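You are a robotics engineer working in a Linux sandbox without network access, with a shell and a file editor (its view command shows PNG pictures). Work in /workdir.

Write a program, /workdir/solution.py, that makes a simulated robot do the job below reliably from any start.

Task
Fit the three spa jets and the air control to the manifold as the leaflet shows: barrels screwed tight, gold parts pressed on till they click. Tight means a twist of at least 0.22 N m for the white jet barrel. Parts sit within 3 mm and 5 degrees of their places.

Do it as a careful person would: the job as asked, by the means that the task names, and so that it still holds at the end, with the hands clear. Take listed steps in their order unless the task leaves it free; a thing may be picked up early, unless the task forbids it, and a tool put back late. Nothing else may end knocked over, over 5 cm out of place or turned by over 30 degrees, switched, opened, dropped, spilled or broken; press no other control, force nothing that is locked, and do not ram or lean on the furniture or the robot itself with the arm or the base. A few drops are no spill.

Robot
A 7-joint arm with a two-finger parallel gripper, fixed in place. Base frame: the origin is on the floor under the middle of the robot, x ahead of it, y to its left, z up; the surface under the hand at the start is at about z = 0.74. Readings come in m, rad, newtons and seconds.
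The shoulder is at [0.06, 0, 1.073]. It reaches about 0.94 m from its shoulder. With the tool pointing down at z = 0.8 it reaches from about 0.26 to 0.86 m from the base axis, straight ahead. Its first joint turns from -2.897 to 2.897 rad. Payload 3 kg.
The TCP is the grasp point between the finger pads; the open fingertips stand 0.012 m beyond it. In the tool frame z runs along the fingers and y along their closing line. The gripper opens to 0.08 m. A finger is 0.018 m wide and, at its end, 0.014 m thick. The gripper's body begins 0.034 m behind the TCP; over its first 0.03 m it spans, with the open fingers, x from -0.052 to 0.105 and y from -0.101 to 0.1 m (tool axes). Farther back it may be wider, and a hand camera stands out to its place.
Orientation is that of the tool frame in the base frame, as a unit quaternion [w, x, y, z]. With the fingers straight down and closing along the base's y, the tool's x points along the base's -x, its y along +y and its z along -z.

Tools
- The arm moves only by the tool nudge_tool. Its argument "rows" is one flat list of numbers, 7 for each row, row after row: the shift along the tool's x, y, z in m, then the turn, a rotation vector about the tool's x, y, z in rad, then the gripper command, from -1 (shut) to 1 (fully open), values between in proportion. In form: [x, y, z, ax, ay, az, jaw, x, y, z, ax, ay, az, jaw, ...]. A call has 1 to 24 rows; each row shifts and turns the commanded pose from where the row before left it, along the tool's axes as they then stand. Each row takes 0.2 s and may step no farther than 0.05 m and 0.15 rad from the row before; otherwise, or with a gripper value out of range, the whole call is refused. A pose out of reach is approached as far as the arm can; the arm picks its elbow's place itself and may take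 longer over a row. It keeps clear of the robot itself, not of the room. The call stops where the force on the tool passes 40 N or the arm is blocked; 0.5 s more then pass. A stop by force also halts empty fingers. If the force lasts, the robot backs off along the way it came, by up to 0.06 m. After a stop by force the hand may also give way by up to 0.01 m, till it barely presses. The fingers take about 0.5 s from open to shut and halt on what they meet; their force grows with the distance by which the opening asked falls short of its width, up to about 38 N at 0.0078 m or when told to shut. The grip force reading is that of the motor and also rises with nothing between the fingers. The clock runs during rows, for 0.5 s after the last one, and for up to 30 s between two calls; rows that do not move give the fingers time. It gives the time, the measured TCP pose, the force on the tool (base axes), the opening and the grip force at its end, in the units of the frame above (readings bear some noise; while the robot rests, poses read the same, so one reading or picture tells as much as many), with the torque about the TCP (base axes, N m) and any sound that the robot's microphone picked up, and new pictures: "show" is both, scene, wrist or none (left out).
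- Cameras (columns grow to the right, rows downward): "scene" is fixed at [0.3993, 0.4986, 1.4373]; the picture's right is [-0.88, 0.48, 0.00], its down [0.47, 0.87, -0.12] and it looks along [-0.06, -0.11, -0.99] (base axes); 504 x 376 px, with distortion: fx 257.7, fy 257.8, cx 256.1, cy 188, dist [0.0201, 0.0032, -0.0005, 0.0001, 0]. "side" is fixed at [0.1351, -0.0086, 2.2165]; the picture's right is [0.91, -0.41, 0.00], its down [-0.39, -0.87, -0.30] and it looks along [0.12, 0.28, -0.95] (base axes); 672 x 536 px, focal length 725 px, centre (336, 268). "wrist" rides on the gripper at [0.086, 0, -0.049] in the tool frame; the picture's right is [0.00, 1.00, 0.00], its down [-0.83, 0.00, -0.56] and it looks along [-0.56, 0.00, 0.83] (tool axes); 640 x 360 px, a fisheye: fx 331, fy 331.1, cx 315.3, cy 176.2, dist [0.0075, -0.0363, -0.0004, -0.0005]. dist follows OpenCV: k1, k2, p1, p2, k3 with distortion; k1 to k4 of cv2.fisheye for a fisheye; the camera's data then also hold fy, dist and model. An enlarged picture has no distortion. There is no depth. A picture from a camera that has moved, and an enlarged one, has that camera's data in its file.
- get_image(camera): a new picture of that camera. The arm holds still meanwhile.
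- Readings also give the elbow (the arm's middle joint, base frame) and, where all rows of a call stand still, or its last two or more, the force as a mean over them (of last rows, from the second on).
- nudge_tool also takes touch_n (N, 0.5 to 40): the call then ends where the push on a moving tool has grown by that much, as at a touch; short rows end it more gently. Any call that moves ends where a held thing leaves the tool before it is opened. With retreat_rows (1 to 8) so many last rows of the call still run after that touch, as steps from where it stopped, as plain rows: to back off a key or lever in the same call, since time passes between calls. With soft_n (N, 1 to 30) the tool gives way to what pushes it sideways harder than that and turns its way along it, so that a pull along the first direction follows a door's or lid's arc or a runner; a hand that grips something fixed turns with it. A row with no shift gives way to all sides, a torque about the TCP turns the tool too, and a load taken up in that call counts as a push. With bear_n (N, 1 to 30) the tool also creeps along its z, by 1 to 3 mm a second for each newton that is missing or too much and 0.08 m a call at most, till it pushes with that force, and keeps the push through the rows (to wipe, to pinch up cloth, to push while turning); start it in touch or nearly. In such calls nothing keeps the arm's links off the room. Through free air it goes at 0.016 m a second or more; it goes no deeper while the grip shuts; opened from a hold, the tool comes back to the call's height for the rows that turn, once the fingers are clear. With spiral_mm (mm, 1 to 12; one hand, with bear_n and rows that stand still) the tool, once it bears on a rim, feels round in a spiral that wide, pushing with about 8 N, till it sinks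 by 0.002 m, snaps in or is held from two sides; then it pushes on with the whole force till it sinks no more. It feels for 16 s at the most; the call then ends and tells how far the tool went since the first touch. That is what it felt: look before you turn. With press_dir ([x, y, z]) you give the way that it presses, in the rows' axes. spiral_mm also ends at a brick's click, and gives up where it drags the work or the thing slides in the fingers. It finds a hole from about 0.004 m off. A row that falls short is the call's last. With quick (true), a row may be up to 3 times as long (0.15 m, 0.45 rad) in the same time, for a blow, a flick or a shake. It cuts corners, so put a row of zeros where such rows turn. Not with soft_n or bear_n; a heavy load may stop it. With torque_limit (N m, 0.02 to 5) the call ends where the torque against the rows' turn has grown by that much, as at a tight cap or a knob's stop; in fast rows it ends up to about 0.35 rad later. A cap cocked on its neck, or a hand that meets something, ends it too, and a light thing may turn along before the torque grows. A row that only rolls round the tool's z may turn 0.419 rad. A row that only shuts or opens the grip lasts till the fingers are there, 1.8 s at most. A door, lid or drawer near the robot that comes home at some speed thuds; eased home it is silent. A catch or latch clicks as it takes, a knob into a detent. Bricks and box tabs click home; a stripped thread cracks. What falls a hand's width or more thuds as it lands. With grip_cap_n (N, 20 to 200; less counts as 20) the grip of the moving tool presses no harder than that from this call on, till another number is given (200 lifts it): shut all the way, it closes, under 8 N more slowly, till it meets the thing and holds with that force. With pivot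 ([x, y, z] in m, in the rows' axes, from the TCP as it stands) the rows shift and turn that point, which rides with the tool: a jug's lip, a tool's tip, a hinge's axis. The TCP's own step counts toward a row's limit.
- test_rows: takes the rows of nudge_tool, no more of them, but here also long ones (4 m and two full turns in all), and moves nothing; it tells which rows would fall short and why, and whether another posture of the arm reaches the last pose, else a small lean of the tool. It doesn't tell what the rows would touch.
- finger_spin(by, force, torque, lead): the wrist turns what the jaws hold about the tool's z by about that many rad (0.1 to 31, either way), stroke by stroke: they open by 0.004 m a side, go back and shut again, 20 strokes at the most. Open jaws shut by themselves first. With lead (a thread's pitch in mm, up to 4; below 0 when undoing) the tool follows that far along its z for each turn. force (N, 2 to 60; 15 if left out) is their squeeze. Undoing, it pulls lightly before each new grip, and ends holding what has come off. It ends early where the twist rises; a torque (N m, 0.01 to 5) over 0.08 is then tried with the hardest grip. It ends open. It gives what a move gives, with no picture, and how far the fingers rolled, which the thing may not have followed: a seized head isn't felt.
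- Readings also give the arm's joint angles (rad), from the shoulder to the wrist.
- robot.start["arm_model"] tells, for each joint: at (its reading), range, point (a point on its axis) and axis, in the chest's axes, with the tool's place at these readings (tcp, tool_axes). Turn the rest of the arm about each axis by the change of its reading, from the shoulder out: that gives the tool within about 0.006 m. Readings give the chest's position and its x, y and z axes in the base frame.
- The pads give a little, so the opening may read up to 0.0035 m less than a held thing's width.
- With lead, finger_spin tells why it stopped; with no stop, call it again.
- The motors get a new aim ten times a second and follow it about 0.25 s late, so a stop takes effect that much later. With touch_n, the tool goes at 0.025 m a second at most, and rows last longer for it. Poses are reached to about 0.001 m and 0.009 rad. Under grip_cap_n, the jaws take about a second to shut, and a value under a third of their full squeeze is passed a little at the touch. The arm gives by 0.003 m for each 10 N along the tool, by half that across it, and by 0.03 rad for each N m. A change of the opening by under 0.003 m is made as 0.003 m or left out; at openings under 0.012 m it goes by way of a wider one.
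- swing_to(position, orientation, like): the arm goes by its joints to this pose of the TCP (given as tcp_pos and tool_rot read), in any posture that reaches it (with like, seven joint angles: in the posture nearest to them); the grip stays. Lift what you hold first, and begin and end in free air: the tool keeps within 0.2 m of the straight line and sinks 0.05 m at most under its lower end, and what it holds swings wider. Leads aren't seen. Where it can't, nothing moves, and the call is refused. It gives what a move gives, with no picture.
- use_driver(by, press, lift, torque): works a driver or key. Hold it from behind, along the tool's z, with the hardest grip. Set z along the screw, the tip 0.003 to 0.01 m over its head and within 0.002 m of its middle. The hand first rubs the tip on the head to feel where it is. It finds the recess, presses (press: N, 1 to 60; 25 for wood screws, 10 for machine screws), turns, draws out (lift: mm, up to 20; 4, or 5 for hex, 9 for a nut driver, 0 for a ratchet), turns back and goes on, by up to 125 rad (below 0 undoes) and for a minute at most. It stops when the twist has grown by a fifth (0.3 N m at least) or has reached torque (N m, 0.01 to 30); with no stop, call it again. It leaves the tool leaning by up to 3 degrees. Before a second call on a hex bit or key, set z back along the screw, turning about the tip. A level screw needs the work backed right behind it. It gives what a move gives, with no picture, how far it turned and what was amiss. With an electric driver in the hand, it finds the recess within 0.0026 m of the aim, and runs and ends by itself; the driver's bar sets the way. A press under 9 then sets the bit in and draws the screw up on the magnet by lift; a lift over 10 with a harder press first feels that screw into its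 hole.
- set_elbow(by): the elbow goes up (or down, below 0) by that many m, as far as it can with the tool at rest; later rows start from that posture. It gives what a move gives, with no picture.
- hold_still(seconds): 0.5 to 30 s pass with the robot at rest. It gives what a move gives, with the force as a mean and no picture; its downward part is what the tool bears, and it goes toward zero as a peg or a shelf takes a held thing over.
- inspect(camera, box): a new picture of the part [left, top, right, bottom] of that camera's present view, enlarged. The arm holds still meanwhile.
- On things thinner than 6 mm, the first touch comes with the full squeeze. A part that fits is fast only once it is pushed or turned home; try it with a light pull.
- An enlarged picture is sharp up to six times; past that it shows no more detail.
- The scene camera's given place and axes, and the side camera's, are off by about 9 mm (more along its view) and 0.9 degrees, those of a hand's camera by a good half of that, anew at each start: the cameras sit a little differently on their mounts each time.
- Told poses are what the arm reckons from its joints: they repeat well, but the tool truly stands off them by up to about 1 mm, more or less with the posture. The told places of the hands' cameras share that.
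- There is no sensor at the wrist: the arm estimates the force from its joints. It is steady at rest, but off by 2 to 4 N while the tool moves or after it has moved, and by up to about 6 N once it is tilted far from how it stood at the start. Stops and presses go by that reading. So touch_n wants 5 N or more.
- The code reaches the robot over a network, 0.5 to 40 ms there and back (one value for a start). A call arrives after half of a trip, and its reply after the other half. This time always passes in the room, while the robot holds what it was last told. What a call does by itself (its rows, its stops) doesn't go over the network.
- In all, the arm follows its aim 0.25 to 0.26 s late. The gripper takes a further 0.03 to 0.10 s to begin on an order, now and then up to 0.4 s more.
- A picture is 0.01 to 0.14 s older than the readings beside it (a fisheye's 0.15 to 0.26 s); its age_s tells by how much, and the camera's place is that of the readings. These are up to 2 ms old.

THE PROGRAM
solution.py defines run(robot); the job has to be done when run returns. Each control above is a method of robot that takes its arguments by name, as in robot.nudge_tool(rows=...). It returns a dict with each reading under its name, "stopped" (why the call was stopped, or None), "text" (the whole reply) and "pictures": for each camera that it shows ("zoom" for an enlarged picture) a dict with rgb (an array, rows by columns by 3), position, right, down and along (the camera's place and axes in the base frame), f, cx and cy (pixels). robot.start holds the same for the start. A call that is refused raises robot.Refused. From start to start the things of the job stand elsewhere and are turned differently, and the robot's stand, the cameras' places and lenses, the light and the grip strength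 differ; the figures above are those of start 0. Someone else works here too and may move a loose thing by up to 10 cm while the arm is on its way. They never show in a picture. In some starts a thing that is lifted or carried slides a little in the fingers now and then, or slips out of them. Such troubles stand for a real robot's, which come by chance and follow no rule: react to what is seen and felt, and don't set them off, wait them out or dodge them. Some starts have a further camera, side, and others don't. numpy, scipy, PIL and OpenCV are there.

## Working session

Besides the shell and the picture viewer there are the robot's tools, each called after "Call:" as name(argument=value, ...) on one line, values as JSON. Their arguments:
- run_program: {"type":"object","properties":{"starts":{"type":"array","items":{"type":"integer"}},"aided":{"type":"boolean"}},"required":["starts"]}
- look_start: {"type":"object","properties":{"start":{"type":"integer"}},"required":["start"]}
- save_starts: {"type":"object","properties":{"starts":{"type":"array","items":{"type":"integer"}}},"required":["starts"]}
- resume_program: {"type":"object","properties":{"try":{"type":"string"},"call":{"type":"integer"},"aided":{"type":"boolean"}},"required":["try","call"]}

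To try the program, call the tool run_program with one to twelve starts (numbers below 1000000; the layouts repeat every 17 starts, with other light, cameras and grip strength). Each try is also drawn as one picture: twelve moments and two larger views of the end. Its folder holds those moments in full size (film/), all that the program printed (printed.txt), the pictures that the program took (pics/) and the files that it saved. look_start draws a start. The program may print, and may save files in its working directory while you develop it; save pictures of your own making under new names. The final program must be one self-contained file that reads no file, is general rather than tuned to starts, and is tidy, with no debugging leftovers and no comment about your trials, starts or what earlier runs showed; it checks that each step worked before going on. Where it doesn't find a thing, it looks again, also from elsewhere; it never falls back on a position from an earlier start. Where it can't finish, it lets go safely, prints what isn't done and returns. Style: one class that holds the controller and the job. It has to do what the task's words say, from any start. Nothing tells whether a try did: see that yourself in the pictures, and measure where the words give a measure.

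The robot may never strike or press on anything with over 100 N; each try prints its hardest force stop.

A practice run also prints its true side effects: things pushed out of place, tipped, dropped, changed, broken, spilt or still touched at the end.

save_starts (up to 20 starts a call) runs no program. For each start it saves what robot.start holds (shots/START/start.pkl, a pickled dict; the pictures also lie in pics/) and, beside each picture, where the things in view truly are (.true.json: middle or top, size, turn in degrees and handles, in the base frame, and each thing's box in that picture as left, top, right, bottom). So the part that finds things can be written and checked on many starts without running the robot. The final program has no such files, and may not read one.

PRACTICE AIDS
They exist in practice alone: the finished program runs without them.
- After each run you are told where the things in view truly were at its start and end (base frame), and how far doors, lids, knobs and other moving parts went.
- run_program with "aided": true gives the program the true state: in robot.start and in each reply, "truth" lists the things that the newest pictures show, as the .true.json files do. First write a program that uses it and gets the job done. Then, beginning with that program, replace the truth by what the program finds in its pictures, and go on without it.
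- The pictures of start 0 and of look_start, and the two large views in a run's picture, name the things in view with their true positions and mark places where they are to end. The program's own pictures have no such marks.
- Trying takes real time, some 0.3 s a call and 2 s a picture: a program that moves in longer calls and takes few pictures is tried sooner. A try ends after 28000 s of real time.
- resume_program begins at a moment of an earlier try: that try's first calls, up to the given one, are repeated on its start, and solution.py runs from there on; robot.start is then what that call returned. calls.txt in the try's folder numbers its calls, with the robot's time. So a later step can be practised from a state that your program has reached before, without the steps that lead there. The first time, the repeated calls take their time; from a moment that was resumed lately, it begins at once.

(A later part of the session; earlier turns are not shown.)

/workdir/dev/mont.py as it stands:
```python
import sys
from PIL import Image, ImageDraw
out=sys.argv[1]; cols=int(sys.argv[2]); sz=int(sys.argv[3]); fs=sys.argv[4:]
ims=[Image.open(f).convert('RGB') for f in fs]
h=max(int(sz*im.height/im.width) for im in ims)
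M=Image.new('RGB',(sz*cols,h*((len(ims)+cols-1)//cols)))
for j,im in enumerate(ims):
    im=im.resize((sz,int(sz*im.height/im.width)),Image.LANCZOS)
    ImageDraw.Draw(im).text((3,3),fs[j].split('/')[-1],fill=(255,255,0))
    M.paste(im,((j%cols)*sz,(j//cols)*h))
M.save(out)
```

```bash
cd /workdir; sed -n 1290,1560p dev/sol.py; cat dev/tail.py
```

```text
        self.move(self.raised(pose, 0.003), touch_n=8, speed=0.012)
        self.release()
        thing.sure = False
        self.things.append(thing)
        raise Setback("the gasket clung to its peg")

    def check_hold(self):
        """Looks at the part in the fingers and notes how it sits there now; tells whether it showed clearly."""
        held, shape = self.held, self.held.shape
        picture = self.shoot(self.pose[:3] + self.rot @ self.middle(held), 0.05)
        for turns, shifts in ((np.arange(-2, 3) * 0.12, [0]), (np.arange(-10, 11) * 0.15, (-0.006, 0, 0.006))):
            guesses = []
            for turn, shift in product(turns, shifts):
                rot = self.rot @ Rotation.from_rotvec([0, turn, 0]).as_matrix()
                guesses.append((shape, self.pose[:3] + rot @ held.foot + shift * self.rot[:, 0], rot @ held.axis,
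                                self.rot[:, 0]))
            seen = self.match([picture], guesses, 0.015, IN_HAND, self.rot, keep=2 * len(shifts))
            if seen.support > SEATED:
                held.foot, held.axis = (seen.foot - self.pose[:3]) @ self.rot, seen.axis @ self.rot
                return True
        self.upset.add(shape.kind)
        return False

    def release(self):
        """Opens the fingers just enough and backs out along them; a finger inside a gasket must come out bare."""
        held, self.held = self.held, None
        self.set_opening(held.width + 0.009)
        self.move(self.pose - np.r_[self.rot[:, 2] * np.clip(held.shape.height, 0.008, 0.03), 0, 0], speed=0.06)
        if held.by_wall:
            self.set_opening(WALL_GRIP)
            if self.gripping():
                self.held = held
                raise Setback("the gasket clung to a finger")

    def standing_pose(self, spot, yaw, pitch):
        """The pose that rests the held part on the table with its middle over a spot."""
        rot, held = self.orient(yaw, pitch), self.held
        height = self.table + self.underside(held.shape, rot @ held.axis) - (rot @ held.foot)[2]
        return self.over(self.table, np.r_[spot[:2] - (rot @ self.middle(held))[:2], height, yaw, pitch])

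    def free_place(self):
        """A free, handy spot of the table, with the yaw and pitch that stand the held part most upright."""
        held, blocks = self.held, self.obstacles()
        spots = self.ground(self.manifold_point(0), 0.6, 0.03, self.table).reshape(-1, 3)
        room = self.gaps(spots, blocks).min(1) - held.shape.radius
        steepest = np.clip(self.upright_pitch(held.axis), SETTING_PITCH[0] - 0.15, SETTING_PITCH[1] + 0.15)

        def body_clear(pitch):
            pose = self.standing_pose(spots[0], 0, pitch)
            return pose[2] + (self.body @ self.orient(0, pitch)[2]).min() > self.table + 0.006

        pitch = next(filter(body_clear, np.linspace(steepest, 0, 40)), 0.0)
        options = []
        for spot, free in zip(spots, room):
            if free > 0.035 and self.inside_table(spot) > 0.07 and 0.36 < np.hypot(*(spot - SHOULDER)[:2]) < 0.74:
                for turn in np.arange(-12, 13) * np.pi / 6:
                    cost = 4 * np.linalg.norm((spot - self.pose[:3])[:2]) + 0.25 * abs(turn) + 20 * max(0.06 - free, 0)
                    options.append((cost, (spot, self.pose[3] + turn, pitch)))

        def penalty(place):
            pose = self.standing_pose(*place)
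            clear = self.handy(pose) and self.clearance(pose, held.width + 0.012, blocks) > 0.015
            return 0 if clear else np.inf

        place = self.cheapest(options, penalty)
        if place is None:
            raise Setback(f"there is no free spot for the {held.shape.kind}")
        return place

    def set_down(self):
        """Stands the held part on the table, to be taken anew."""
        held, known = self.held, False
        for _ in range(2):
            place, before = self.free_place(), held.axis
            self.travel(self.raised(self.standing_pose(*place), 0.025))
            known = held.squashed or self.check_hold()
            if before @ held.axis > 0.99:
                break
        pose = self.standing_pose(*place)
        if known:
            self.move(self.raised(pose, 0.005), speed=0.06)
        self.move(pose if held.squashed else self.raised(pose, -MM), speed=0.012, touch_n=8)
        thing = Record(shape=held.shape, foot=self.pose[:3] + self.rot @ held.foot, axis=self.rot @ held.axis, sure=False)
        self.release()
        self.things.append(thing)
        self.focus = self.middle(thing)

    # ---------------------------------------------------------------- fitting

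    def stack(self, port):
        """The port and what is fitted to it, as (shape, the foot's height over the plate)."""
        shapes = [self.shapes[kind] for kind, place in self.fitted if place == port]
        return [(self.shapes["port"], 0.0)] + [(shape, shape.seat) for shape in shapes]

    def stack_top(self, port):
        return max(seat + shape.height for shape, seat in self.stack(port))

    def holding_pose(self, port, height, yaw):
        """The pose that holds the part upright over the port, its foot so high over the plate."""
        pitch = self.upright_pitch(self.held.axis)
        pose = np.r_[self.ports[port] + height * UP - self.orient(yaw, pitch) @ self.held.foot, yaw, pitch]
        under_fingers = [seat + shape.height for shape, seat in self.stack(port) if 2 * shape.radius > self.width - 0.002]
        return self.over(self.ports[port, 2] + max(under_fingers, default=0), pose)

    def fitting_yaw(self, port):
        """The yaw at which the part, as it is held, can be put on the port, if there is one."""
        held, blocks = self.held, self.obstacles()
        blocks = blocks[self.gaps(self.ports[[port]], blocks)[0] > 0]
        lowest = self.stack_top(port) + 0.003 if held.shape.kind == "gasket" else held.shape.seat + 0.0015
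        for turn in (0, -np.pi, -np.pi / 2, -np.pi / 4, -3 * np.pi / 4):
            pose = self.holding_pose(port, held.shape.seat, self.heading + turn)
            foot = pose[:3] + self.orient(*pose[3:]) @ held.foot - self.ports[port]
            if (not held.squashed and abs(pose[4]) < FITTING_LEAN and foot[2] < lowest and self.reachable(pose)
                    and self.clearance(pose, held.width + 0.009, blocks) > 0.004):
                return pose[3]
        return None

    def carry(self, port):
        """Brings the held part to just over the port, upright and on its axis."""
        kind, yaw = self.held.shape.kind, self.fitting_yaw(port)
        for _ in range(3):
            if yaw is None:
                break
            planned = self.holding_pose(port, self.stack_top(port) + 0.012, yaw)
            self.travel(planned)
            yaw = self.fitting_yaw(port) if self.check_hold() else None
            if yaw == planned[3]:
                hover = self.holding_pose(port, self.stack_top(port) + 0.008, yaw)
                if abs(hover[4] - planned[4]) < 0.06 and self.move(hover, speed=0.05):
                    return yaw
        self.set_down()
        raise Setback(f"the {kind} had shifted in the fingers")

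    def insert(self, port, yaw):
        """Lowers the held part as far as it goes without pressing or screwing."""
        shape = self.held.shape
        goal = self.holding_pose(port, shape.seat + self.play(shape.kind), yaw)
        if shape.kind == "gasket":
            self.move(self.raised(goal, 0.002), speed=0.012, touch_n=6)
            self.move(self.raised(goal, -MM), speed=0.005, touch_n=6)
            return
        for force, feel_round in ((10, False), (17, False), (12, True)):
            if feel_round:
                self.send(self.still(4), bear_n=12, spiral_mm=4, press_dir=(-UP @ self.rot).tolist())
                self.aim = self.pose[:3], self.rot
                goal[:2] = self.pose[:2]
            self.move(self.raised(goal, -0.0015), speed=0.016, touch_n=force)
            if self.pose[2] - goal[2] < (0.004 if shape.colour == "gold" else 0.003):
                return
        raise Setback(f"the {shape.kind} didn't go in")

    def press_home(self):
        """Presses a gold part on till it clicks; where no click is heard, a light pull has to find it fast."""
        for force in (22, 30, 36):
            if not self.clicked():
                self.move(self.raised(self.pose, -0.0003 * force - 0.004), speed=0.015, touch_n=force)
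        if not self.clicked():
            self.move(self.raised(self.pose, 0.002), speed=0.012)
            pulled = self.raised(self.pose, 0.008)
            self.move(pulled, speed=0.012, touch_n=8)
            if pulled[2] - self.pose[2] < 0.003:
                raise Setback(f"the {self.held.shape.kind} didn't click")

    def clicked(self):
        return "snap" in self.heard or "click" in self.heard

    def screw_tight(self, port, height):
        """Screws down the barrel whose foot is so high over the plate, till the twist is tight."""
        shape = self.shapes["barrel"]
        self.opening = shape.width + 0.009
        pose = np.r_[self.ports[port] + UP * (height + shape.grip), self.heading, 0]
        self.travel(self.raised(pose, 0.035))
        self.move(pose, touch_n=12)
        tight = abs(self.pose[2] - pose[2]) < 0.002 and any(self.spin() for _ in range(3))
        self.move(self.raised(self.pose, 0.04), speed=0.06)
        return tight

    def spin(self):
        """Turns the barrel on by about two turns; tells whether the twist got tight."""
        reply = self.take_reading(self.robot.finger_spin(by=12, force=15, torque=TIGHT, lead=THREAD_PITCH))
        self.aim, self.opening = (self.pose[:3], self.rot), self.width
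        return "torque asked" in (reply["stopped"] or "")

    def see_on_port(self, kind, port, turn=0.0, height=0.04):
        """Looks at the port from beside and above; gives the part as it shows there."""
        shape = self.make_shape(kind)
        home = self.ports[port] + shape.seat * UP
        layers = self.stack(port) + [(shape, shape.seat)]
        shape.solid = self.raster([(layer.kind, seat - shape.seat) for layer, seat in layers])
        top = max(self.stack_top(port), shape.seat + shape.height)
        pose = np.r_[self.ports[port] + UP * (top + height), self.heading + turn, 0]
        self.travel(self.raised(pose, max(self.safe_height(pose, self.obstacles(), 0.01) - pose[2], 0)))
        picture = self.shoot(home + UP * shape.height / 2, 0.045)
        guesses = [(shape, home + lift * UP, UP, self.level(pose[3])) for lift in {0, self.play(kind)}]
        return self.match([picture], guesses, 0.014, ON_PORT, keep=2)

    @staticmethod
    def play(kind):
        """How high over its home a part rests when it is only put on."""
        return THREAD_TRAVEL if kind == "barrel" else 0

    def is_home(self, thing, port, play=0.0):
        """Whether a part is upright on the port, at its own height or by the play above it."""
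        off = thing.foot - self.ports[port] - thing.shape.seat * UP
        return thing.axis[2] > np.cos(0.07) and np.hypot(*off[:2]) < 0.002 and -0.002 < off[2] < 0.0025 + play

    def fit(self, kind, port):
        """One attempt at a step, from whatever state the last one left."""
        shape = self.shapes[kind]
        if self.astray is None or not self.find_astray(kind, port):
            if self.held is None:
                self.pick(kind, port)
            yaw = self.carry(port)
            self.heard = ""
            self.insert(port, yaw)
            if shape.colour == "gold":
                self.press_home()
            self.release()
        if shape.colour != "gold":
            self.astray = self.ports[port] + self.stack_top(port) * UP
            seen = self.see_on_port(kind, port)
            if kind == "barrel" and seen.support > SEATED and self.is_home(seen, port, THREAD_TRAVEL):
                if not self.screw_tight(port, seen.foot[2] - self.ports[port, 2] - MM):
                    raise Setback("the barrel didn't get tight")
                seen = self.see_on_port(kind, port)
            if seen.support < SEATED or not self.is_home(seen, port):
                raise Setback(f"the {kind} doesn't sit right")
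            self.astray = None

    def do_step(self, kind, port):
        self.focus, self.snags = self.ports[port], []
        for attempt in range(ATTEMPTS):
            try:
                if self.held is not None and attempt % 3 == 2:
                    self.set_down()
                self.fit(kind, port)
                self.fitted.append((kind, port))
                return
            except (Setback, self.robot.Refused) as setback:
                print(f"The {kind} for port {port + 1}: {setback}.")
        raise Unfinished(f"the {kind} couldn't be fitted")

    def withdraw(self):
        """Sets down what is still held and lifts the hand clear."""
        for _ in range(2):
            try:
                if self.held is not None:
                    self.set_down()
                self.travel(self.within_reach(np.r_[self.pose[:2], max(self.pose[2], self.table + 0.3), self.pose[3], 0]))
                return
            except (Setback, self.robot.Refused) as setback:
                print(f"Clearing the hand: {setback}.")
        self.held = None
        self.set_opening(0.08)

    def run(self):
        try:
            self.survey()
            for kind, port in STEPS:
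                self.do_step(kind, port)
            print("All parts are fitted.")
        except Unfinished as reason:
            left = ", ".join(f"the {kind} on port {port + 1}" for kind, port in self.missing())
            print(f"Stopping, as {reason}. Not done: {left}.")
        self.withdraw()


def run(robot):
    SpaJetFitter(robot).run()


# ======================================================================== dev only
import pickle, time, traceback
np.set_printoptions(precision=1, suppress=True, linewidth=200)
NAMES = {'gasket': 'gasket', 'nozzle': 'nozzle', 'barrel': 'barrel', 'spout': 'spout', 'ring': 'ring', 'spool': 'spool', 'knob': 'cap'}


class Spy:
    def __init__(self, robot):
        self.r, self.start, self.Refused, self.n, self.t, self.truth = robot, robot.start, robot.Refused, 0, 0, robot.start.get('truth')

    def __getattr__(self, name):
        def call(**k):
            self.n += 1
            r = getattr(self.r, name)(**k)
            self.last = r
            if name != 'inspect' and 'joint angles' in r: print(self.n, name, np.round(r['tcp_pos'], 3).tolist(), np.round(r['joint angles'], 2).tolist(), np.round(r['elbow'], 3).tolist(), file=JOINTS)
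            self.t = r.get('time', self.t)
            self.truth = r.get('truth') or self.truth
            extra = [l for l in r['text'].splitlines() if not l.startswith(('time', 'tcp_pos', 'tool_rot', 'force', 'ft_torque', 'grip_width', 'gripper_force', 'joint', 'stops so far', 'elbow', 'chest', 'mean force'))]
            if extra and name != 'inspect': log(f'   #{self.n} {name}', {a: b for a, b in k.items() if a not in ('rows', 'press_dir')}, [e.replace('the force on the tool changed by as much as was asked', 'TOUCH').split('; the commanded')[0][:170] for e in extra], 'F', r.get('force'), 'z', round(r['tcp_pos'][2] * 1e3, 1))
            return r
        return call


LOG = open('log.txt', 'w', buffering=1); JOINTS = open('joints.txt', 'w', buffering=1)
def log(*a): print(*a, file=LOG)


class Dev(SpaJetFitter):
    def say(self, *a): log(f'#{self.robot.n} t={self.robot.t:.0f}', *a)

    def true(self, kind, point):
        c = [t for t in self.robot.truth or [] if any(a in t['name'] and v == kind for a, v in NAMES.items())]
        if not c: return ''
        t = min(c, key=lambda t: np.linalg.norm(np.array(t['centre']) - point))
        return f"true-off {(np.array(t['centre']) - point) * 1e3} tilt {t.get('tilt')}"

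    def draw(self, picture, seen, tag):
        im = picture.rgb.astype('u1')[..., ::-1].copy()
        for u, v in self.edges(picture, seen.shape, seen.foot, seen.axis)[1][::2]: cv2.circle(im, (int(round(u)), int(round(v))), 1, (255, 0, 255), -1)
        cv2.imwrite(f'd{self.robot.n:03d}_{tag}_{seen.shape.kind}.jpg', im)

    def match(self, pictures, guesses, search, slack, *a, **k):
        seen = super().match(pictures, guesses, search, slack, *a, **k)
        tag = {UPRIGHT: 'up', STANDING: 'up', LOOSE: 'loose', IN_HAND: 'hand', ON_PORT: 'port'}[slack]
        if tag == 'up' and search > 0.01: return seen
        c = self.middle(seen); g = guesses[len(guesses) // 2 if tag == 'hand' else 0]; d = c - (g[1] + g[2] * g[0].height / 2); ax = seen.axis
        if tag == 'hand': d, ax = d @ self.rot, (ax - g[2]) @ self.rot
        self.say(tag, seen.shape.kind, f's={seen.support:.2f}', 'd', d * 1e3, 'ax', np.degrees(ax[:2]) if tag != 'loose' else np.degrees([np.arccos(ax[2]), np.arctan2(ax[1], ax[0])]), self.true(seen.shape.kind, c))
        for n, p in enumerate(pictures): self.draw(p, seen, tag + str(n or ''))
        return seen

    def survey(self):
        super().survey()
        self.say('survey', 'ports', (self.ports[[0, 3]] * 1e3).round(1).tolist(), 'n', len(self.things), [(t.shape.kind, round(float(t.support), 2)) for t in self.things if not t.sure], 'leaflet', self.leaflet is not None)

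    def take(self, thing, grasp):
        self.say('take', thing.shape.kind, thing.foot * 1e3, f's={thing.support:.2f} yaw {grasp.pose[3]:.2f} pitch {grasp.pose[4]:.2f} room {1e3 * self.clearance(grasp.pose, grasp.opening, self.obstacles(thing)):.0f}')
        super().take(thing, grasp)
        self.say('held', self.held.foot * 1e3, f'w={self.width * 1e3:.1f}')

    def insert(self, port, yaw):
        kind = self.held.shape.kind
        try:
            super().insert(port, yaw)
        finally:
            if self.held is not None: self.say('inserted', self.true(kind, self.ports[port] + UP * (self.shapes[kind].seat + self.shapes[kind].height / 2)), (self.pose[:3] + self.rot @ self.held.foot - self.ports[port] - self.shapes[kind].seat * UP) * 1e3, 'F', self.robot.last['force'])

    def press_home(self):
        z = self.pose[2]
        super().press_home()
        self.say(f'pressed {(self.pose[2] - z) * 1e3:.1f}')

    def set_down(self):
        super().set_down()
        t = self.things[-1]
        self.say('set down', self.middle(t) * 1e3, f'tilt {np.degrees(np.arccos(t.axis[2])):.0f} pitch {self.pose[4]:.2f}')

    def note_things(self, picture):
        before = [(t.shape.kind, self.middle(t), t.sure) for t in self.things]
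        super().note_things(picture)
        after = [(t.shape.kind, self.middle(t), t.sure) for t in self.things]
        diff = lambda A, B: [(k + '?' * (not s), (p * 1e3).round().astype(int).tolist()) for k, p, s in A if not any(k == l and s == u and np.linalg.norm(p - q) < 0.01 for l, q, u in B)]
        if before and self.focus is not None and (diff(before, after) or diff(after, before)): self.say('things -', diff(before, after), '+', diff(after, before))

    def unwind(self):
        self.say('UNWIND')
        super().unwind()

    def overview(self, point, yaw):
        if self.focus is not None: self.say('overview', point * 1e3)
        return super().overview(point, yaw)

    def fit(self, kind, port):
        state = {k: v for k, v in vars(self).items() if k not in ('robot', 'survey')}
        pickle.dump(state, open(f'state{self.robot.n:03d}.pkl', 'wb'))
        self.say('=====', kind, port)
        try:
            super().fit(kind, port)
        except Setback as e:
            self.say('SETBACK', e); raise


def run(robot):
    job = Dev(Spy(robot))
    try:
        job.run()
    except Exception:
        log(traceback.format_exc()); raise
    job.say('END')


def resumed(robot, path):
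    job = Dev.__new__(Dev)
    vars(job).update(pickle.load(open('/workdir/runs/' + path, 'rb')))
    job.robot = Spy(robot); job.robot.n = int(path[-7:-4])
    job.shapes = {kind: job.make_shape(kind) for kind in SECTIONS}
    job.finger, job.body = job.box_points(FINGER), job.box_points(BODY)
    for t in job.things: t.shape = job.shapes[t.shape.kind]
    if job.held is not None: job.held.shape = job.shapes[job.held.shape.kind]
    job.survey = lambda: None
    for k, v in dict(wound_up=False, astray=None, focus=job.ports[1], snags=[], upset=set()).items(): vars(job).setdefault(k, v)
    return job
```

```bash
cd /workdir; sed -n 730,765p dev/sol.py; cat dev/lg.sh dev/mk.sh dev/drop.py dev/t11.py; ls runs | tail -30
```

```text
            plate = read(0, (-0.15, -PORT_PITCH, 0, PORT_PITCH, 0.15), (-0.025, 0.025))
            white = plate.mean(0)
            ports = np.minimum(white - read(1, row, [0]).max(0), 0.6)
            beside = white - np.maximum(read(0, row, [-0.065]).mean(0), read(0, row, [0.065]).mean(0))
            return ports + np.minimum(ports, beside) - 2 * (white - plate.min(0))

        rating, middle, heading = self.best_place(grid, layers, np.radians(np.arange(0, 180, 2)), rate)
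        if rating > 0.15:
            middle[2] = self.table + PLATE_HEIGHT
            self.heading = self.azimuth(middle) + (heading - self.azimuth(middle)) % np.pi
            self.ports = middle + np.outer(row, self.level(self.heading))
        return rating

    def calibrate(self, pictures):
        """Solves for the camera's true mount and the ports' places from views of the ports."""
        shape, given, links = self.shapes["port"], self.mount.copy(), []
        sightings = [(n, port) for n, port in product(range(len(pictures)), range(4))
                     if self.in_view(pictures[n], self.ports[port] + 0.02 * UP, 40)]

        def state(x):
            drifts = x[15:].reshape(-1, 2) * [[picture.f / 0.2] for picture in pictures]
            return x[:6], np.c_[x[6:14].reshape(4, 2), np.full(4, x[14])], drifts

        def misses(x):
            mount, ports, drifts = state(x)
            return [((self.project(pictures[n], ports[port] + points, mount) + drifts[n] - goals) * normals).sum(1)
                    for (n, port), (points, goals, normals) in zip(sightings, links)]

        x = np.r_[given, self.ports[:, :2].ravel(), self.ports[0, 2], np.zeros(2 * len(pictures))]
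        for reach in (None, 5, 3, 2):
            drifts, links, trust = state(x)[2], [], []
            for n, port in sightings:
                picture, foot = pictures[n], self.ports[port]
                points, pixels, normals = self.edges(picture, shape, foot, UP)
                if reach is None:
                    shift = self.best_shift(picture, pixels, normals, 0.028 * self.scale(picture, foot))[0]
#!/bin/bash
# lg.sh run from to : log lines between call numbers
awk -v a=$2 -v b=$3 '{n=$1; sub("#","",n); if (n+0>=a && n+0<=b) print}' /workdir/runs/$1/log.txt | cut -c1-${4:-230}
#!/bin/bash
cd /workdir; cat dev/sol.py dev/tail.py $1 > solution.py; python3 -m py_compile solution.py; python3 -m pyflakes solution.py 2>/dev/null


class Dropper(Dev):
    """Drops every part once on its way to the port."""
    armed = False
    skipped = ()
    chance = 1.0

    def carry(self, port):
        key = (self.held.shape.kind, port)
        if key not in self.dropped:
            self.dropped.add(key)
            self.armed = self.rng.random() < self.chance
        return super().carry(port)

    def travel(self, goal):
        if self.armed and self.held is not None:
            self.armed = False
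            rows = self.rows(self.route(goal, 0.02), 0.15)
            k = int(self.rng.integers(1, len(rows) + 1))
            held, self.held = self.held, None
            tail = [r[:6] + [(held.width + 0.012) / 0.04 - 1] for r in (rows + self.still(2))[k:k + 2]]
            self.send(rows[:k] + tail)
            self.aim = self.pose[:3], self.rot
            self.robot.hold_still(seconds=1.0)
            self.held = held
            way = (self.pose[:3] - self.manifold_point(0)) 
            self.say('DROP', held.shape.kind, f'{k}/{len(rows)} along {way @ self.level(self.heading) * 1e3:.0f} ahead {way @ self.level(self.heading + np.pi / 2) * 1e3:.0f} foot over table {(self.pose[:3] + self.rot @ held.foot)[2] * 1e3 - self.table * 1e3:.0f}')
            self.send(self.still())
        return super().travel(goal)

    def missing(self):
        return [s for s in super().missing()]

    def all_seen(self, kind):
        return len(self.candidates(kind)) >= sum(w == kind for w, _ in self.missing()) - self.lost.get(kind, 0)

    def run(self):
        self.dropped, self.lost, bad = set(), {}, set()
        self.rng = np.random.default_rng(int(abs(self.robot.start['pictures']['scene']['position'][0]) * 1e4))
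        self.survey()
        for kind, port in STEPS:
            if port in bad or (kind, port) in self.fitted: continue
            try:
                self.do_step(kind, port)
                self.say('OK', kind, port)
            except Unfinished as e:
                self.say('FAILED', kind, port, e); bad.add(port); self.lost[kind] = self.lost.get(kind, 0) + 1; self.astray = None
                if self.held is not None:
                    try: self.set_down()
                    except Setback: pass
        self.withdraw()


ATTEMPTS = 8


def run(robot):
    job = Dropper(Spy(robot))
    try:
        job.run()
    except Exception:
        log(traceback.format_exc()); raise
    job.say('END')
import sys; sys.path.insert(0,'/workdir/dev')
from sol import *
import pickle,glob,time
np.set_printoptions(precision=2,suppress=True,linewidth=200)
def load(path):
    j=SpaJetFitter.__new__(SpaJetFitter); vars(j).update(pickle.load(open(path,'rb')))
    j.shapes={k:j.make_shape(k) for k in SECTIONS}
    for t in j.things: t.shape=j.shapes[t.shape.kind]
    return j
if __name__=='__main__':
  for p in sorted(glob.glob('/workdir/runs/02[57]_*/state021.pkl')):
    j=load(p); out=[]
    for t in j.things:
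        t0=time.time(); g=j.plan_grasp(t,j.heading); dt=time.time()-t0
        if g is None or abs(g.pose[4])>0.2 or not j.handy(g.pose): out.append((t.shape.kind, t.sure, None if g is None else (round(float(g.pose[3]-j.azimuth(g.pose)),2),round(float(g.pose[4]),2),j.handy(g.pose)), round(dt,1)))
    print(p.split('/')[-2],out)
025_start3
025_start4
025_start5
025_start6
026_start4
027_start10
027_start7
027_start8
027_start9
028_start7
029_start8
030_start7
031_start10
031_start11
031_start14
031_start7
032_start11
032_start14
032_start7
033_start0
033_start1
033_start10
033_start11
033_start13
033_start14
033_start15
033_start16
033_start7
033_start8
033_start9
```

```bash
cd /workdir; dev/lg.sh 033_start0 40 230 200 | head -120
```

```text
#41 t=90 up gasket s=0.50 d [-1.1  0.4  0. ] ax [ 0. -0.] true-off [-0.2  0.2 -0.1] tilt 0
#41 t=90 take gasket [121.1 529.2 741.4] s=0.90 yaw 2.35 pitch 0.00 room 52
#44 t=94 held [-0.2 17.8 12.1] w=8.5
#46 t=98 hand gasket s=0.71 d [-0.2  0.7 -0.6] ax [ 0.8 -0.6] true-off [ 0.4  0.2 -0.7] tilt 1
#49 t=102 inserted true-off [ 0.3  0.3 19.9] tilt 1 [ 0.1  0.3 21. ] F [0.9, -2.4, 0.8]
#54 t=106 port gasket s=0.82 d [-0.3 -0.1  1. ] ax [-0.4 -0.1] true-off [ 0.6  0.4 -1. ] tilt 0
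#54 t=106 ===== gasket 2
#58 t=113 up gasket s=0.62 d [-1.4  0.5  0. ] ax [ 0. -0.] true-off [ 0.8  0.3 -0.1] tilt 0
#58 t=113 take gasket [225.9 423.6 759. ] s=0.77 yaw 2.88 pitch 0.00 room 3
#62 t=120 held [-0.   0.   7.9] w=20.5
   #64 nudge_tool {} ['stopped in row 4: the held thing left the tool'] F [-1.9, -0.3, 1.7] z 761.7
#65 t=125 SETBACK the gasket slipped out of the fingers
#65 t=125 ===== gasket 2
#67 t=128 up barrel s=0.82 d [0.5 0.1 0. ] ax [-0. -0.] true-off [-0.8 -0.6  0.1] tilt 0
#67 t=128 overview [109.8 463.4 740.1]
#69 t=131 up barrel s=0.83 d [ 0.4 -0.  -0. ] ax [ 0. -0.] true-off [ 0.2 -0.5  0.1] tilt 0
#69 t=131 overview [209.  562.2 740.1]
#71 t=135 up barrel s=0.78 d [-0.6  0.1 -0. ] ax [-0. -0.] true-off [-0.5 -0.5  0.1] tilt 0
#71 t=135 overview [294.  646.8 740.1]
#73 t=139 up barrel s=0.75 d [-0.5  0.2 -0. ] ax [-0. -0.] true-off [ 0.2 -0.8  0.1] tilt 0
#73 t=139 up nozzle s=0.79 d [ 0.2  0.2 -0. ] ax [0. 0.] true-off [-0.2  0.6 -0.5] tilt 0
#73 t=139 overview [-73.7 647.6 740.1]
#75 t=144 overview [ 25.5 746.4 740.1]
#77 t=148 overview [110.6 831.1 740.1]
#79 t=151 overview [293.2 279.1 740.1]
#81 t=157 overview [392.4 377.9 740.1]
#83 t=160 up gasket s=0.50 d [-0.1 -0.1 -0. ] ax [-0.  0.] true-off [ 0.2 -0.6 -0.1] tilt 0
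#83 t=160 things - [('gasket', [249, 508, 760])] + [('gasket?', [251, 508, 760])]
#83 t=160 overview [477.5 462.6 740.1]
#85 t=165 up spout s=0.56 d [-0.6 -0.6 -0. ] ax [0. 0.] true-off [-0.   1.2 -0.6] tilt 0
#85 t=165 things - [('gasket?', [251, 508, 760])] + [('gasket', [248, 508, 760])]
#85 t=165 overview [476.7  94.9 740.1]
#87 t=170 up cap s=0.49 d [-0.6  0.2 -0. ] ax [-0.  0.] 
#87 t=170 things - [('cap', [553, 93, 752])] + [('cap?', [553, 93, 752])]
#87 t=170 overview [575.9 193.7 740.1]
#89 t=174 things - [('cap?', [553, 93, 752])] + [('cap', [553, 93, 752])]
#89 t=174 overview [660.9 278.4 740.1]
#91 t=179 up spout s=0.57 d [-1.2 -1.2 -0. ] ax [0. 0.] true-off [ 1.7  0.3 -0.6] tilt 0
#91 t=179 overview [660.1 -89.3 740.1]
#93 t=185 up spout s=0.50 d [-1.9  2.  -0. ] ax [0. 0.] true-off [ 2.2 -0.9 -0.6] tilt 0
#93 t=185 things - [('spout', [631, -73, 757])] + [('spout?', [631, -73, 757])]
#93 t=185 overview [759.4   9.4 740.1]
#95 t=189 things - [('spout?', [631, -73, 757])] + [('spout', [630, -71, 757])]
#95 t=189 overview [844.4  94.1 740.1]
#97 t=193 UNWIND
#104 t=209 loose gasket s=0.85 d [-0.5  0.2  1.1] ax [ 0.2 77.3] true-off [ 0.   0.6 -1.1] tilt 0
#106 t=213 up gasket s=0.87 d [ 0.4 -0.  -0. ] ax [-0.  0.] true-off [-0.4  0.6 -1.1] tilt 0
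#106 t=213 take gasket [249.  506.4 758.8] s=0.85 yaw 2.88 pitch 0.00 room 6
   #107 nudge_tool {'touch_n': 12} ['stopped in row 2: TOUCH'] F [-0.4, -0.8, 3.7] z 769.2
#108 t=217 SETBACK the fingers met something on their way to the gasket
#108 t=217 ===== gasket 2
#108 t=217 overview [109.8 463.4 740.1]
#110 t=220 overview [209.  562.2 740.1]
#112 t=224 things - [('gasket', [249, 507, 760])] + [('gasket', [257, 521, 760])]
#112 t=224 overview [294.  646.8 740.1]
#114 t=228 up gasket s=0.64 d [-1.3 -0.   0. ] ax [-0.  0.] true-off [-0.8  0.8  3.9] tilt 22
#114 t=228 overview [-73.7 647.6 740.1]
#116 t=233 overview [ 25.5 746.4 740.1]
#118 t=237 up gasket s=0.49 d [ 1.4 -0.3 -0. ] ax [-0.  0.] true-off [-3.5  1.   3.9] tilt 22
#118 t=237 things - [('gasket', [257, 521, 760])] + [('gasket?', [249, 507, 760])]
#118 t=237 overview [110.6 831.1 740.1]
#120 t=241 things - [('gasket?', [249, 507, 760])] + [('gasket', [258, 521, 760])]
#120 t=241 overview [293.2 279.1 740.1]
#122 t=246 things - [('gasket', [258, 521, 760])] + [('spout', [253, 512, 757])]
#122 t=246 overview [392.4 377.9 740.1]
#124 t=250 up spout s=0.42 d [ 1.3  1.5 -0. ] ax [ 0. -0.] true-off [293.  -79.9  -0.6] tilt 0
#124 t=250 things - [('spout', [253, 512, 757])] + [('barrel?', [244, 528, 763])]
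#124 t=250 overview [477.5 462.6 740.1]
#126 t=254 things - [('barrel?', [244, 528, 763])] + [('gasket', [253, 523, 760])]
#126 t=254 overview [476.7  94.9 740.1]
#128 t=259 up cap s=0.50 d [-1.   0.3 -0. ] ax [-0.  0.] 
#128 t=259 things - [('cap', [554, 93, 752])] + [('cap?', [553, 92, 752])]
#128 t=259 overview [575.9 193.7 740.1]
#130 t=264 things - [('cap?', [553, 92, 752])] + [('cap', [553, 92, 752])]
#130 t=264 overview [660.9 278.4 740.1]
#132 t=269 up spout s=0.54 d [-0.1 -0.5 -0. ] ax [ 0. -0.] true-off [ 0.8 -0.  -0.6] tilt 0
#132 t=269 things - [('spout', [546, 435, 757])] + [('spout?', [548, 437, 757])]
#132 t=269 overview [660.1 -89.3 740.1]
#134 t=275 up spout s=0.53 d [-1.4  2.6 -0. ] ax [0. 0.] true-off [ 1.6 -1.9 -0.6] tilt 0
#134 t=275 things - [('spout', [631, -73, 757])] + [('spout?', [632, -72, 757])]
#134 t=275 overview [759.4   9.4 740.1]
#136 t=279 things - [('spout?', [632, -72, 757])] + [('spout', [630, -72, 757])]
#136 t=279 overview [844.4  94.1 740.1]
#140 t=292 things - [('gasket', [253, 523, 760])] + [('gasket', [249, 506, 760]), ('spout?', [259, 540, 757])]
#143 t=295 loose gasket s=0.72 d [-0.4  0.2  0.8] ax [  0.5 -48.6] true-off [ 0.1  0.5 -0.8] tilt 0
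#145 t=304 up gasket s=0.76 d [0.2 1.  0. ] ax [-0. -0.] true-off [-0.  -0.5 -0.8] tilt 0
#145 t=304 take gasket [249.  507.5 759. ] s=0.72 yaw 1.31 pitch 0.74 room 3
   #149 nudge_tool {} ['stopped in row 5: the held thing left the tool'] F [-0.2, -1.1, -0.6] z 783.0
#150 t=312 SETBACK the gasket slipped out of the fingers
#150 t=312 ===== gasket 2
#152 t=315 things - [('spout?', [259, 540, 757])] + [('gasket?', [249, 499, 760]), ('barrel?', [261, 545, 763])]
#152 t=315 overview [209.  562.2 740.1]
#154 t=318 things - [('barrel?', [261, 545, 763])] + [('gasket', [258, 538, 742])]
#156 t=330 up gasket s=0.24 d [-4.3  4.2  0. ] ax [ 0. -0.] true-off [ 1.9 -3.2 11.9] tilt 35
#156 t=330 things - [('gasket', [258, 538, 742])] + [('barrel?', [261, 547, 763])]
#159 t=334 loose gasket s=0.36 d [15.2  9.8  5.2] ax [90.5 61. ] true-off [-17.  -12.5  -4.3] tilt 29
#159 t=334 loose gasket s=0.97 d [-2.  -3.3  1.4] ax [  28.6 -103. ] true-off [ 0.2  0.6 -0.4] tilt 29
#159 t=334 SETBACK the fingers have no room round the gasket
#159 t=334 ===== gasket 2
#159 t=334 overview [209.  562.2 740.1]
#161 t=348 things - [('barrel?', [261, 547, 763])] + [('gasket', [258, 538, 742])]
#163 t=361 up gasket s=0.48 d [ 0.2 -0.3 -0. ] ax [ 0. -0.] true-off [-0.7 -0.4  0.9] tilt 29
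#163 t=361 up gasket s=0.38 d [-2.6  0.4 -0. ] ax [-0. -0.] true-off [ 0.7  1.  11.9] tilt 35
#163 t=361 things - [('gasket', [248, 499, 760]), ('gasket', [258, 538, 742])] + [('gasket?', [249, 501, 760]), ('barrel?', [261, 547, 763])]
#166 t=364 loose gasket s=0.35 d [20.8 -3.3  3.3] ax [  89.6 -166.1] true-off [-22.8  -0.1  -2.3] tilt 29
#166 t=364 loose gasket s=0.98 d [-1.9 -4.1  1.1] ax [151.7  77.3] true-off [-0.1  0.7 -0.1] tilt 29
#166 t=364 SETBACK the fingers have no room round the gasket
#166 t=364 ===== gasket 2
#166 t=364 overview [209.  562.2 740.1]
#168 t=378 things - [('barrel?', [261, 547, 763])] + [('gasket', [259, 539, 742])]
#170 t=391 up gasket s=0.33 d [-4.6 -0.2 -0. ] ax [0. 0.] true-off [ 1.8  0.3 11.9] tilt 35
#170 t=391 up gasket s=0.45 d [ 0.7  0.6 -0. ] ax [0. 0.] true-off [-1.5 -1.2  0.9] tilt 29
#170 t=391 things - [('gasket', [259, 539, 742]), ('gasket', [248, 499, 760])] + [('gasket?', [249, 502, 760]), ('gasket?', [256, 534, 742])]
#173 t=394 loose gasket s=0.58 d [11.4  3.5 -0. ] ax [89.4 75. ] true-off [-11.1   2.   12. ] tilt 35
#173 t=394 loose gasket s=0.99 d [ 0.5  4.4 12.5] ax [ 145.6 -106.6] true-off [-0.2  1.1 -0.6] tilt 35
#175 t=410 up gasket s=0.60 d [-0.2  0.   0. ] ax [ 9.3 31. ] true-off [-0.   1.1 -0.6] tilt 35
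#175 t=410 take gasket [255.9 537.6 753.6] s=0.99 yaw 4.42 pitch -0.30 room 0
#178 t=416 held [-0.9  0.   7.2] w=20.5
#183 t=424 set down [210.8 619.2 749.4] tilt 0 pitch 0.31
#185 t=428 things - [('gasket?', [211, 619, 749])] + [('gasket', [213, 618, 742])]
```

```bash
cd /workdir; ls runs/033_start0 | head -80; ls runs/033_start0/pics | sed -n 1,60p | tr '\n' ' '; dev/lg.sh 033_start0 1 41 200
```

```text
calls.txt
d027_up_gasket.jpg
d041_up_gasket.jpg
d046_hand_gasket.jpg
d054_port_gasket.jpg
d058_up_gasket.jpg
d067_up_barrel.jpg
d069_up_barrel.jpg
d071_up_barrel.jpg
d073_up_barrel.jpg
d073_up_nozzle.jpg
d083_up_gasket.jpg
d085_up_spout.jpg
d087_up_cap.jpg
d091_up_spout.jpg
d093_up_spout.jpg
d104_loose1_gasket.jpg
d104_loose_gasket.jpg
d106_up_gasket.jpg
d114_up_gasket.jpg
d118_up_gasket.jpg
d124_up_spout.jpg
d128_up_cap.jpg
d132_up_spout.jpg
d134_up_spout.jpg
d143_loose1_gasket.jpg
d143_loose_gasket.jpg
d145_up_gasket.jpg
d156_up_gasket.jpg
d159_loose1_gasket.jpg
d159_loose_gasket.jpg
d163_up_gasket.jpg
d166_loose1_gasket.jpg
d166_loose_gasket.jpg
d170_up_gasket.jpg
d173_loose1_gasket.jpg
d173_loose_gasket.jpg
d175_up_gasket.jpg
d188_loose1_gasket.jpg
d188_loose_gasket.jpg
d190_up_gasket.jpg
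d195_hand_gasket.jpg
d203_port_gasket.jpg
d208_loose1_gasket.jpg
d208_loose_gasket.jpg
d210_up_gasket.jpg
d213_loose1_gasket.jpg
d213_loose_gasket.jpg
d218_loose1_gasket.jpg
d218_loose_gasket.jpg
d220_up_gasket.jpg
d223_loose1_gasket.jpg
d223_loose_gasket.jpg
d228_loose1_gasket.jpg
d228_loose_gasket.jpg
d230_up_gasket.jpg
d233_loose1_gasket.jpg
d233_loose_gasket.jpg
d235_up_gasket.jpg
d238_loose1_gasket.jpg
d238_loose_gasket.jpg
d240_up_gasket.jpg
d243_loose1_gasket.jpg
d243_loose_gasket.jpg
d248_loose1_gasket.jpg
d248_loose_gasket.jpg
d250_up_gasket.jpg
d253_loose1_gasket.jpg
d253_loose_gasket.jpg
d255_up_gasket.jpg
d258_loose1_gasket.jpg
d258_loose_gasket.jpg
d260_up_gasket.jpg
d263_loose1_gasket.jpg
d263_loose_gasket.jpg
d265_up_gasket.jpg
d268_loose1_gasket.jpg
d268_loose_gasket.jpg
d270_up_gasket.jpg
d273_loose1_gasket.jpg
000_scene.json 000_scene.png 000_side.json 000_side.png 000_wrist.json 000_wrist.png 004_zoom.json 004_zoom.png 006_zoom.json 006_zoom.png 009_zoom.json 009_zoom.png 011_zoom.json 011_zoom.png 014_zoom.json 014_zoom.png 016_zoom.json 016_zoom.png 018_zoom.json 018_zoom.png 021_zoom.json 021_zoom.png 025_zoom.json 025_zoom.png 027_zoom.json 027_zoom.png 031_zoom.json 031_zoom.png 034_zoom.json 034_zoom.png 049_zoom.json 049_zoom.png 051_zoom.json 051_zoom.png 058_zoom.json 058_zoom.png 067_zoom.json 067_zoom.png 070_zoom.json 070_zoom.png 072_zoom.json 072_zoom.png 083_zoom.json 083_zoom.png 086_zoom.json 086_zoom.png 088_zoom.json 088_zoom.png 091_zoom.json 091_zoom.png 093_zoom.json 093_zoom.png 096_zoom.json 096_zoom.png 098_zoom.json 098_zoom.png 101_zoom.json 101_zoom.png 103_zoom.json 103_zoom.png #22 t=40 survey ports [[507.4, 262.4, 802.1], [334.0, 436.7, 802.1]] n 17 [] leaflet True
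#22 t=40 ===== gasket 1
#27 t=67 up gasket s=0.60 d [-0.8  0.4  0. ] ax [ 0. -0.] true-off [ 0.3  0.4 -0.1] tilt 0
#27 t=67 take gasket [207.4 347.5 758.9] s=0.78 yaw 2.88 pitch 0.00 room 3
#32 t=76 held [-0.1  0.   7.4] w=20.7
#37 t=83 set down [120.  529.7 748.1] tilt 0 pitch 0.01
#39 t=86 things - [('gasket?', [120, 530, 748])] + [('gasket', [121, 529, 742])]
#41 t=90 up gasket s=0.50 d [-1.1  0.4  0. ] ax [ 0. -0.] true-off [-0.2  0.2 -0.1] tilt 0
#41 t=90 take gasket [121.1 529.2 741.4] s=0.90 yaw 2.35 pitch 0.00 room 52
```

View /workdir/runs/033_start0/film.png

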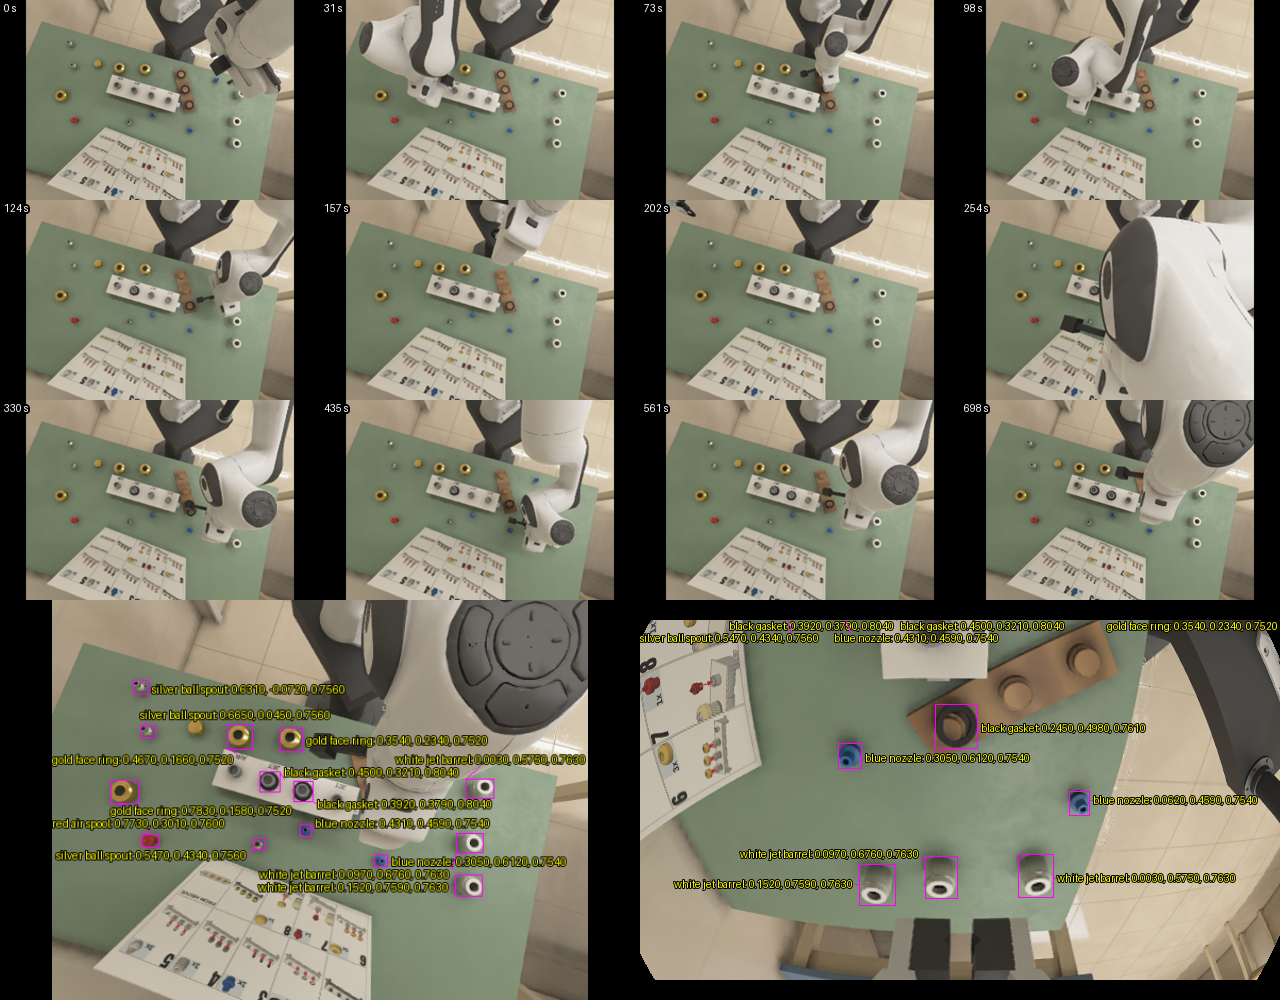

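```bash
cd /workdir/runs/033_start0; grep -n "inspect" calls.txt | sed -n 10,40p | cut -c1-120; python3 /workdir/dev/mont.py /tmp/a.png 3 500 pics/058_zoom.png pics/067_zoom.png pics/070_zoom.png d104_loose_gasket.jpg d104_loose1_gasket.jpg d106_up_gasket.jpg d143_loose_gasket.jpg d145_up_gasket.jpg d159_loose1_gasket.jpg
```

```text
22:22 40.4 s inspect
25:25 63.3 s inspect
27:27 66.6 s inspect
39:39 86.1 s inspect
41:41 89.5 s inspect
46:46 98.1 s inspect
54:54 106.1 s inspect
56:56 110.1 s inspect
58:58 113.4 s inspect
67:67 128.1 s inspect
69:69 131.3 s inspect
71:71 135.1 s inspect
73:73 139.0 s inspect
75:75 143.9 s inspect
77:77 147.6 s inspect
79:79 151.4 s inspect
81:81 156.6 s inspect
83:83 160.3 s inspect
85:85 164.6 s inspect
87:87 169.6 s inspect
89:89 174.4 s inspect
91:91 179.3 s inspect
93:93 185.0 s inspect
95:95 188.9 s inspect
97:97 193.2 s inspect
101:101 206.1 s inspect
102:102 206.6 s inspect
104:104 208.9 s inspect
106:106 213.1 s inspect
110:110 220.0 s inspect
112:112 224.0 s inspect
```

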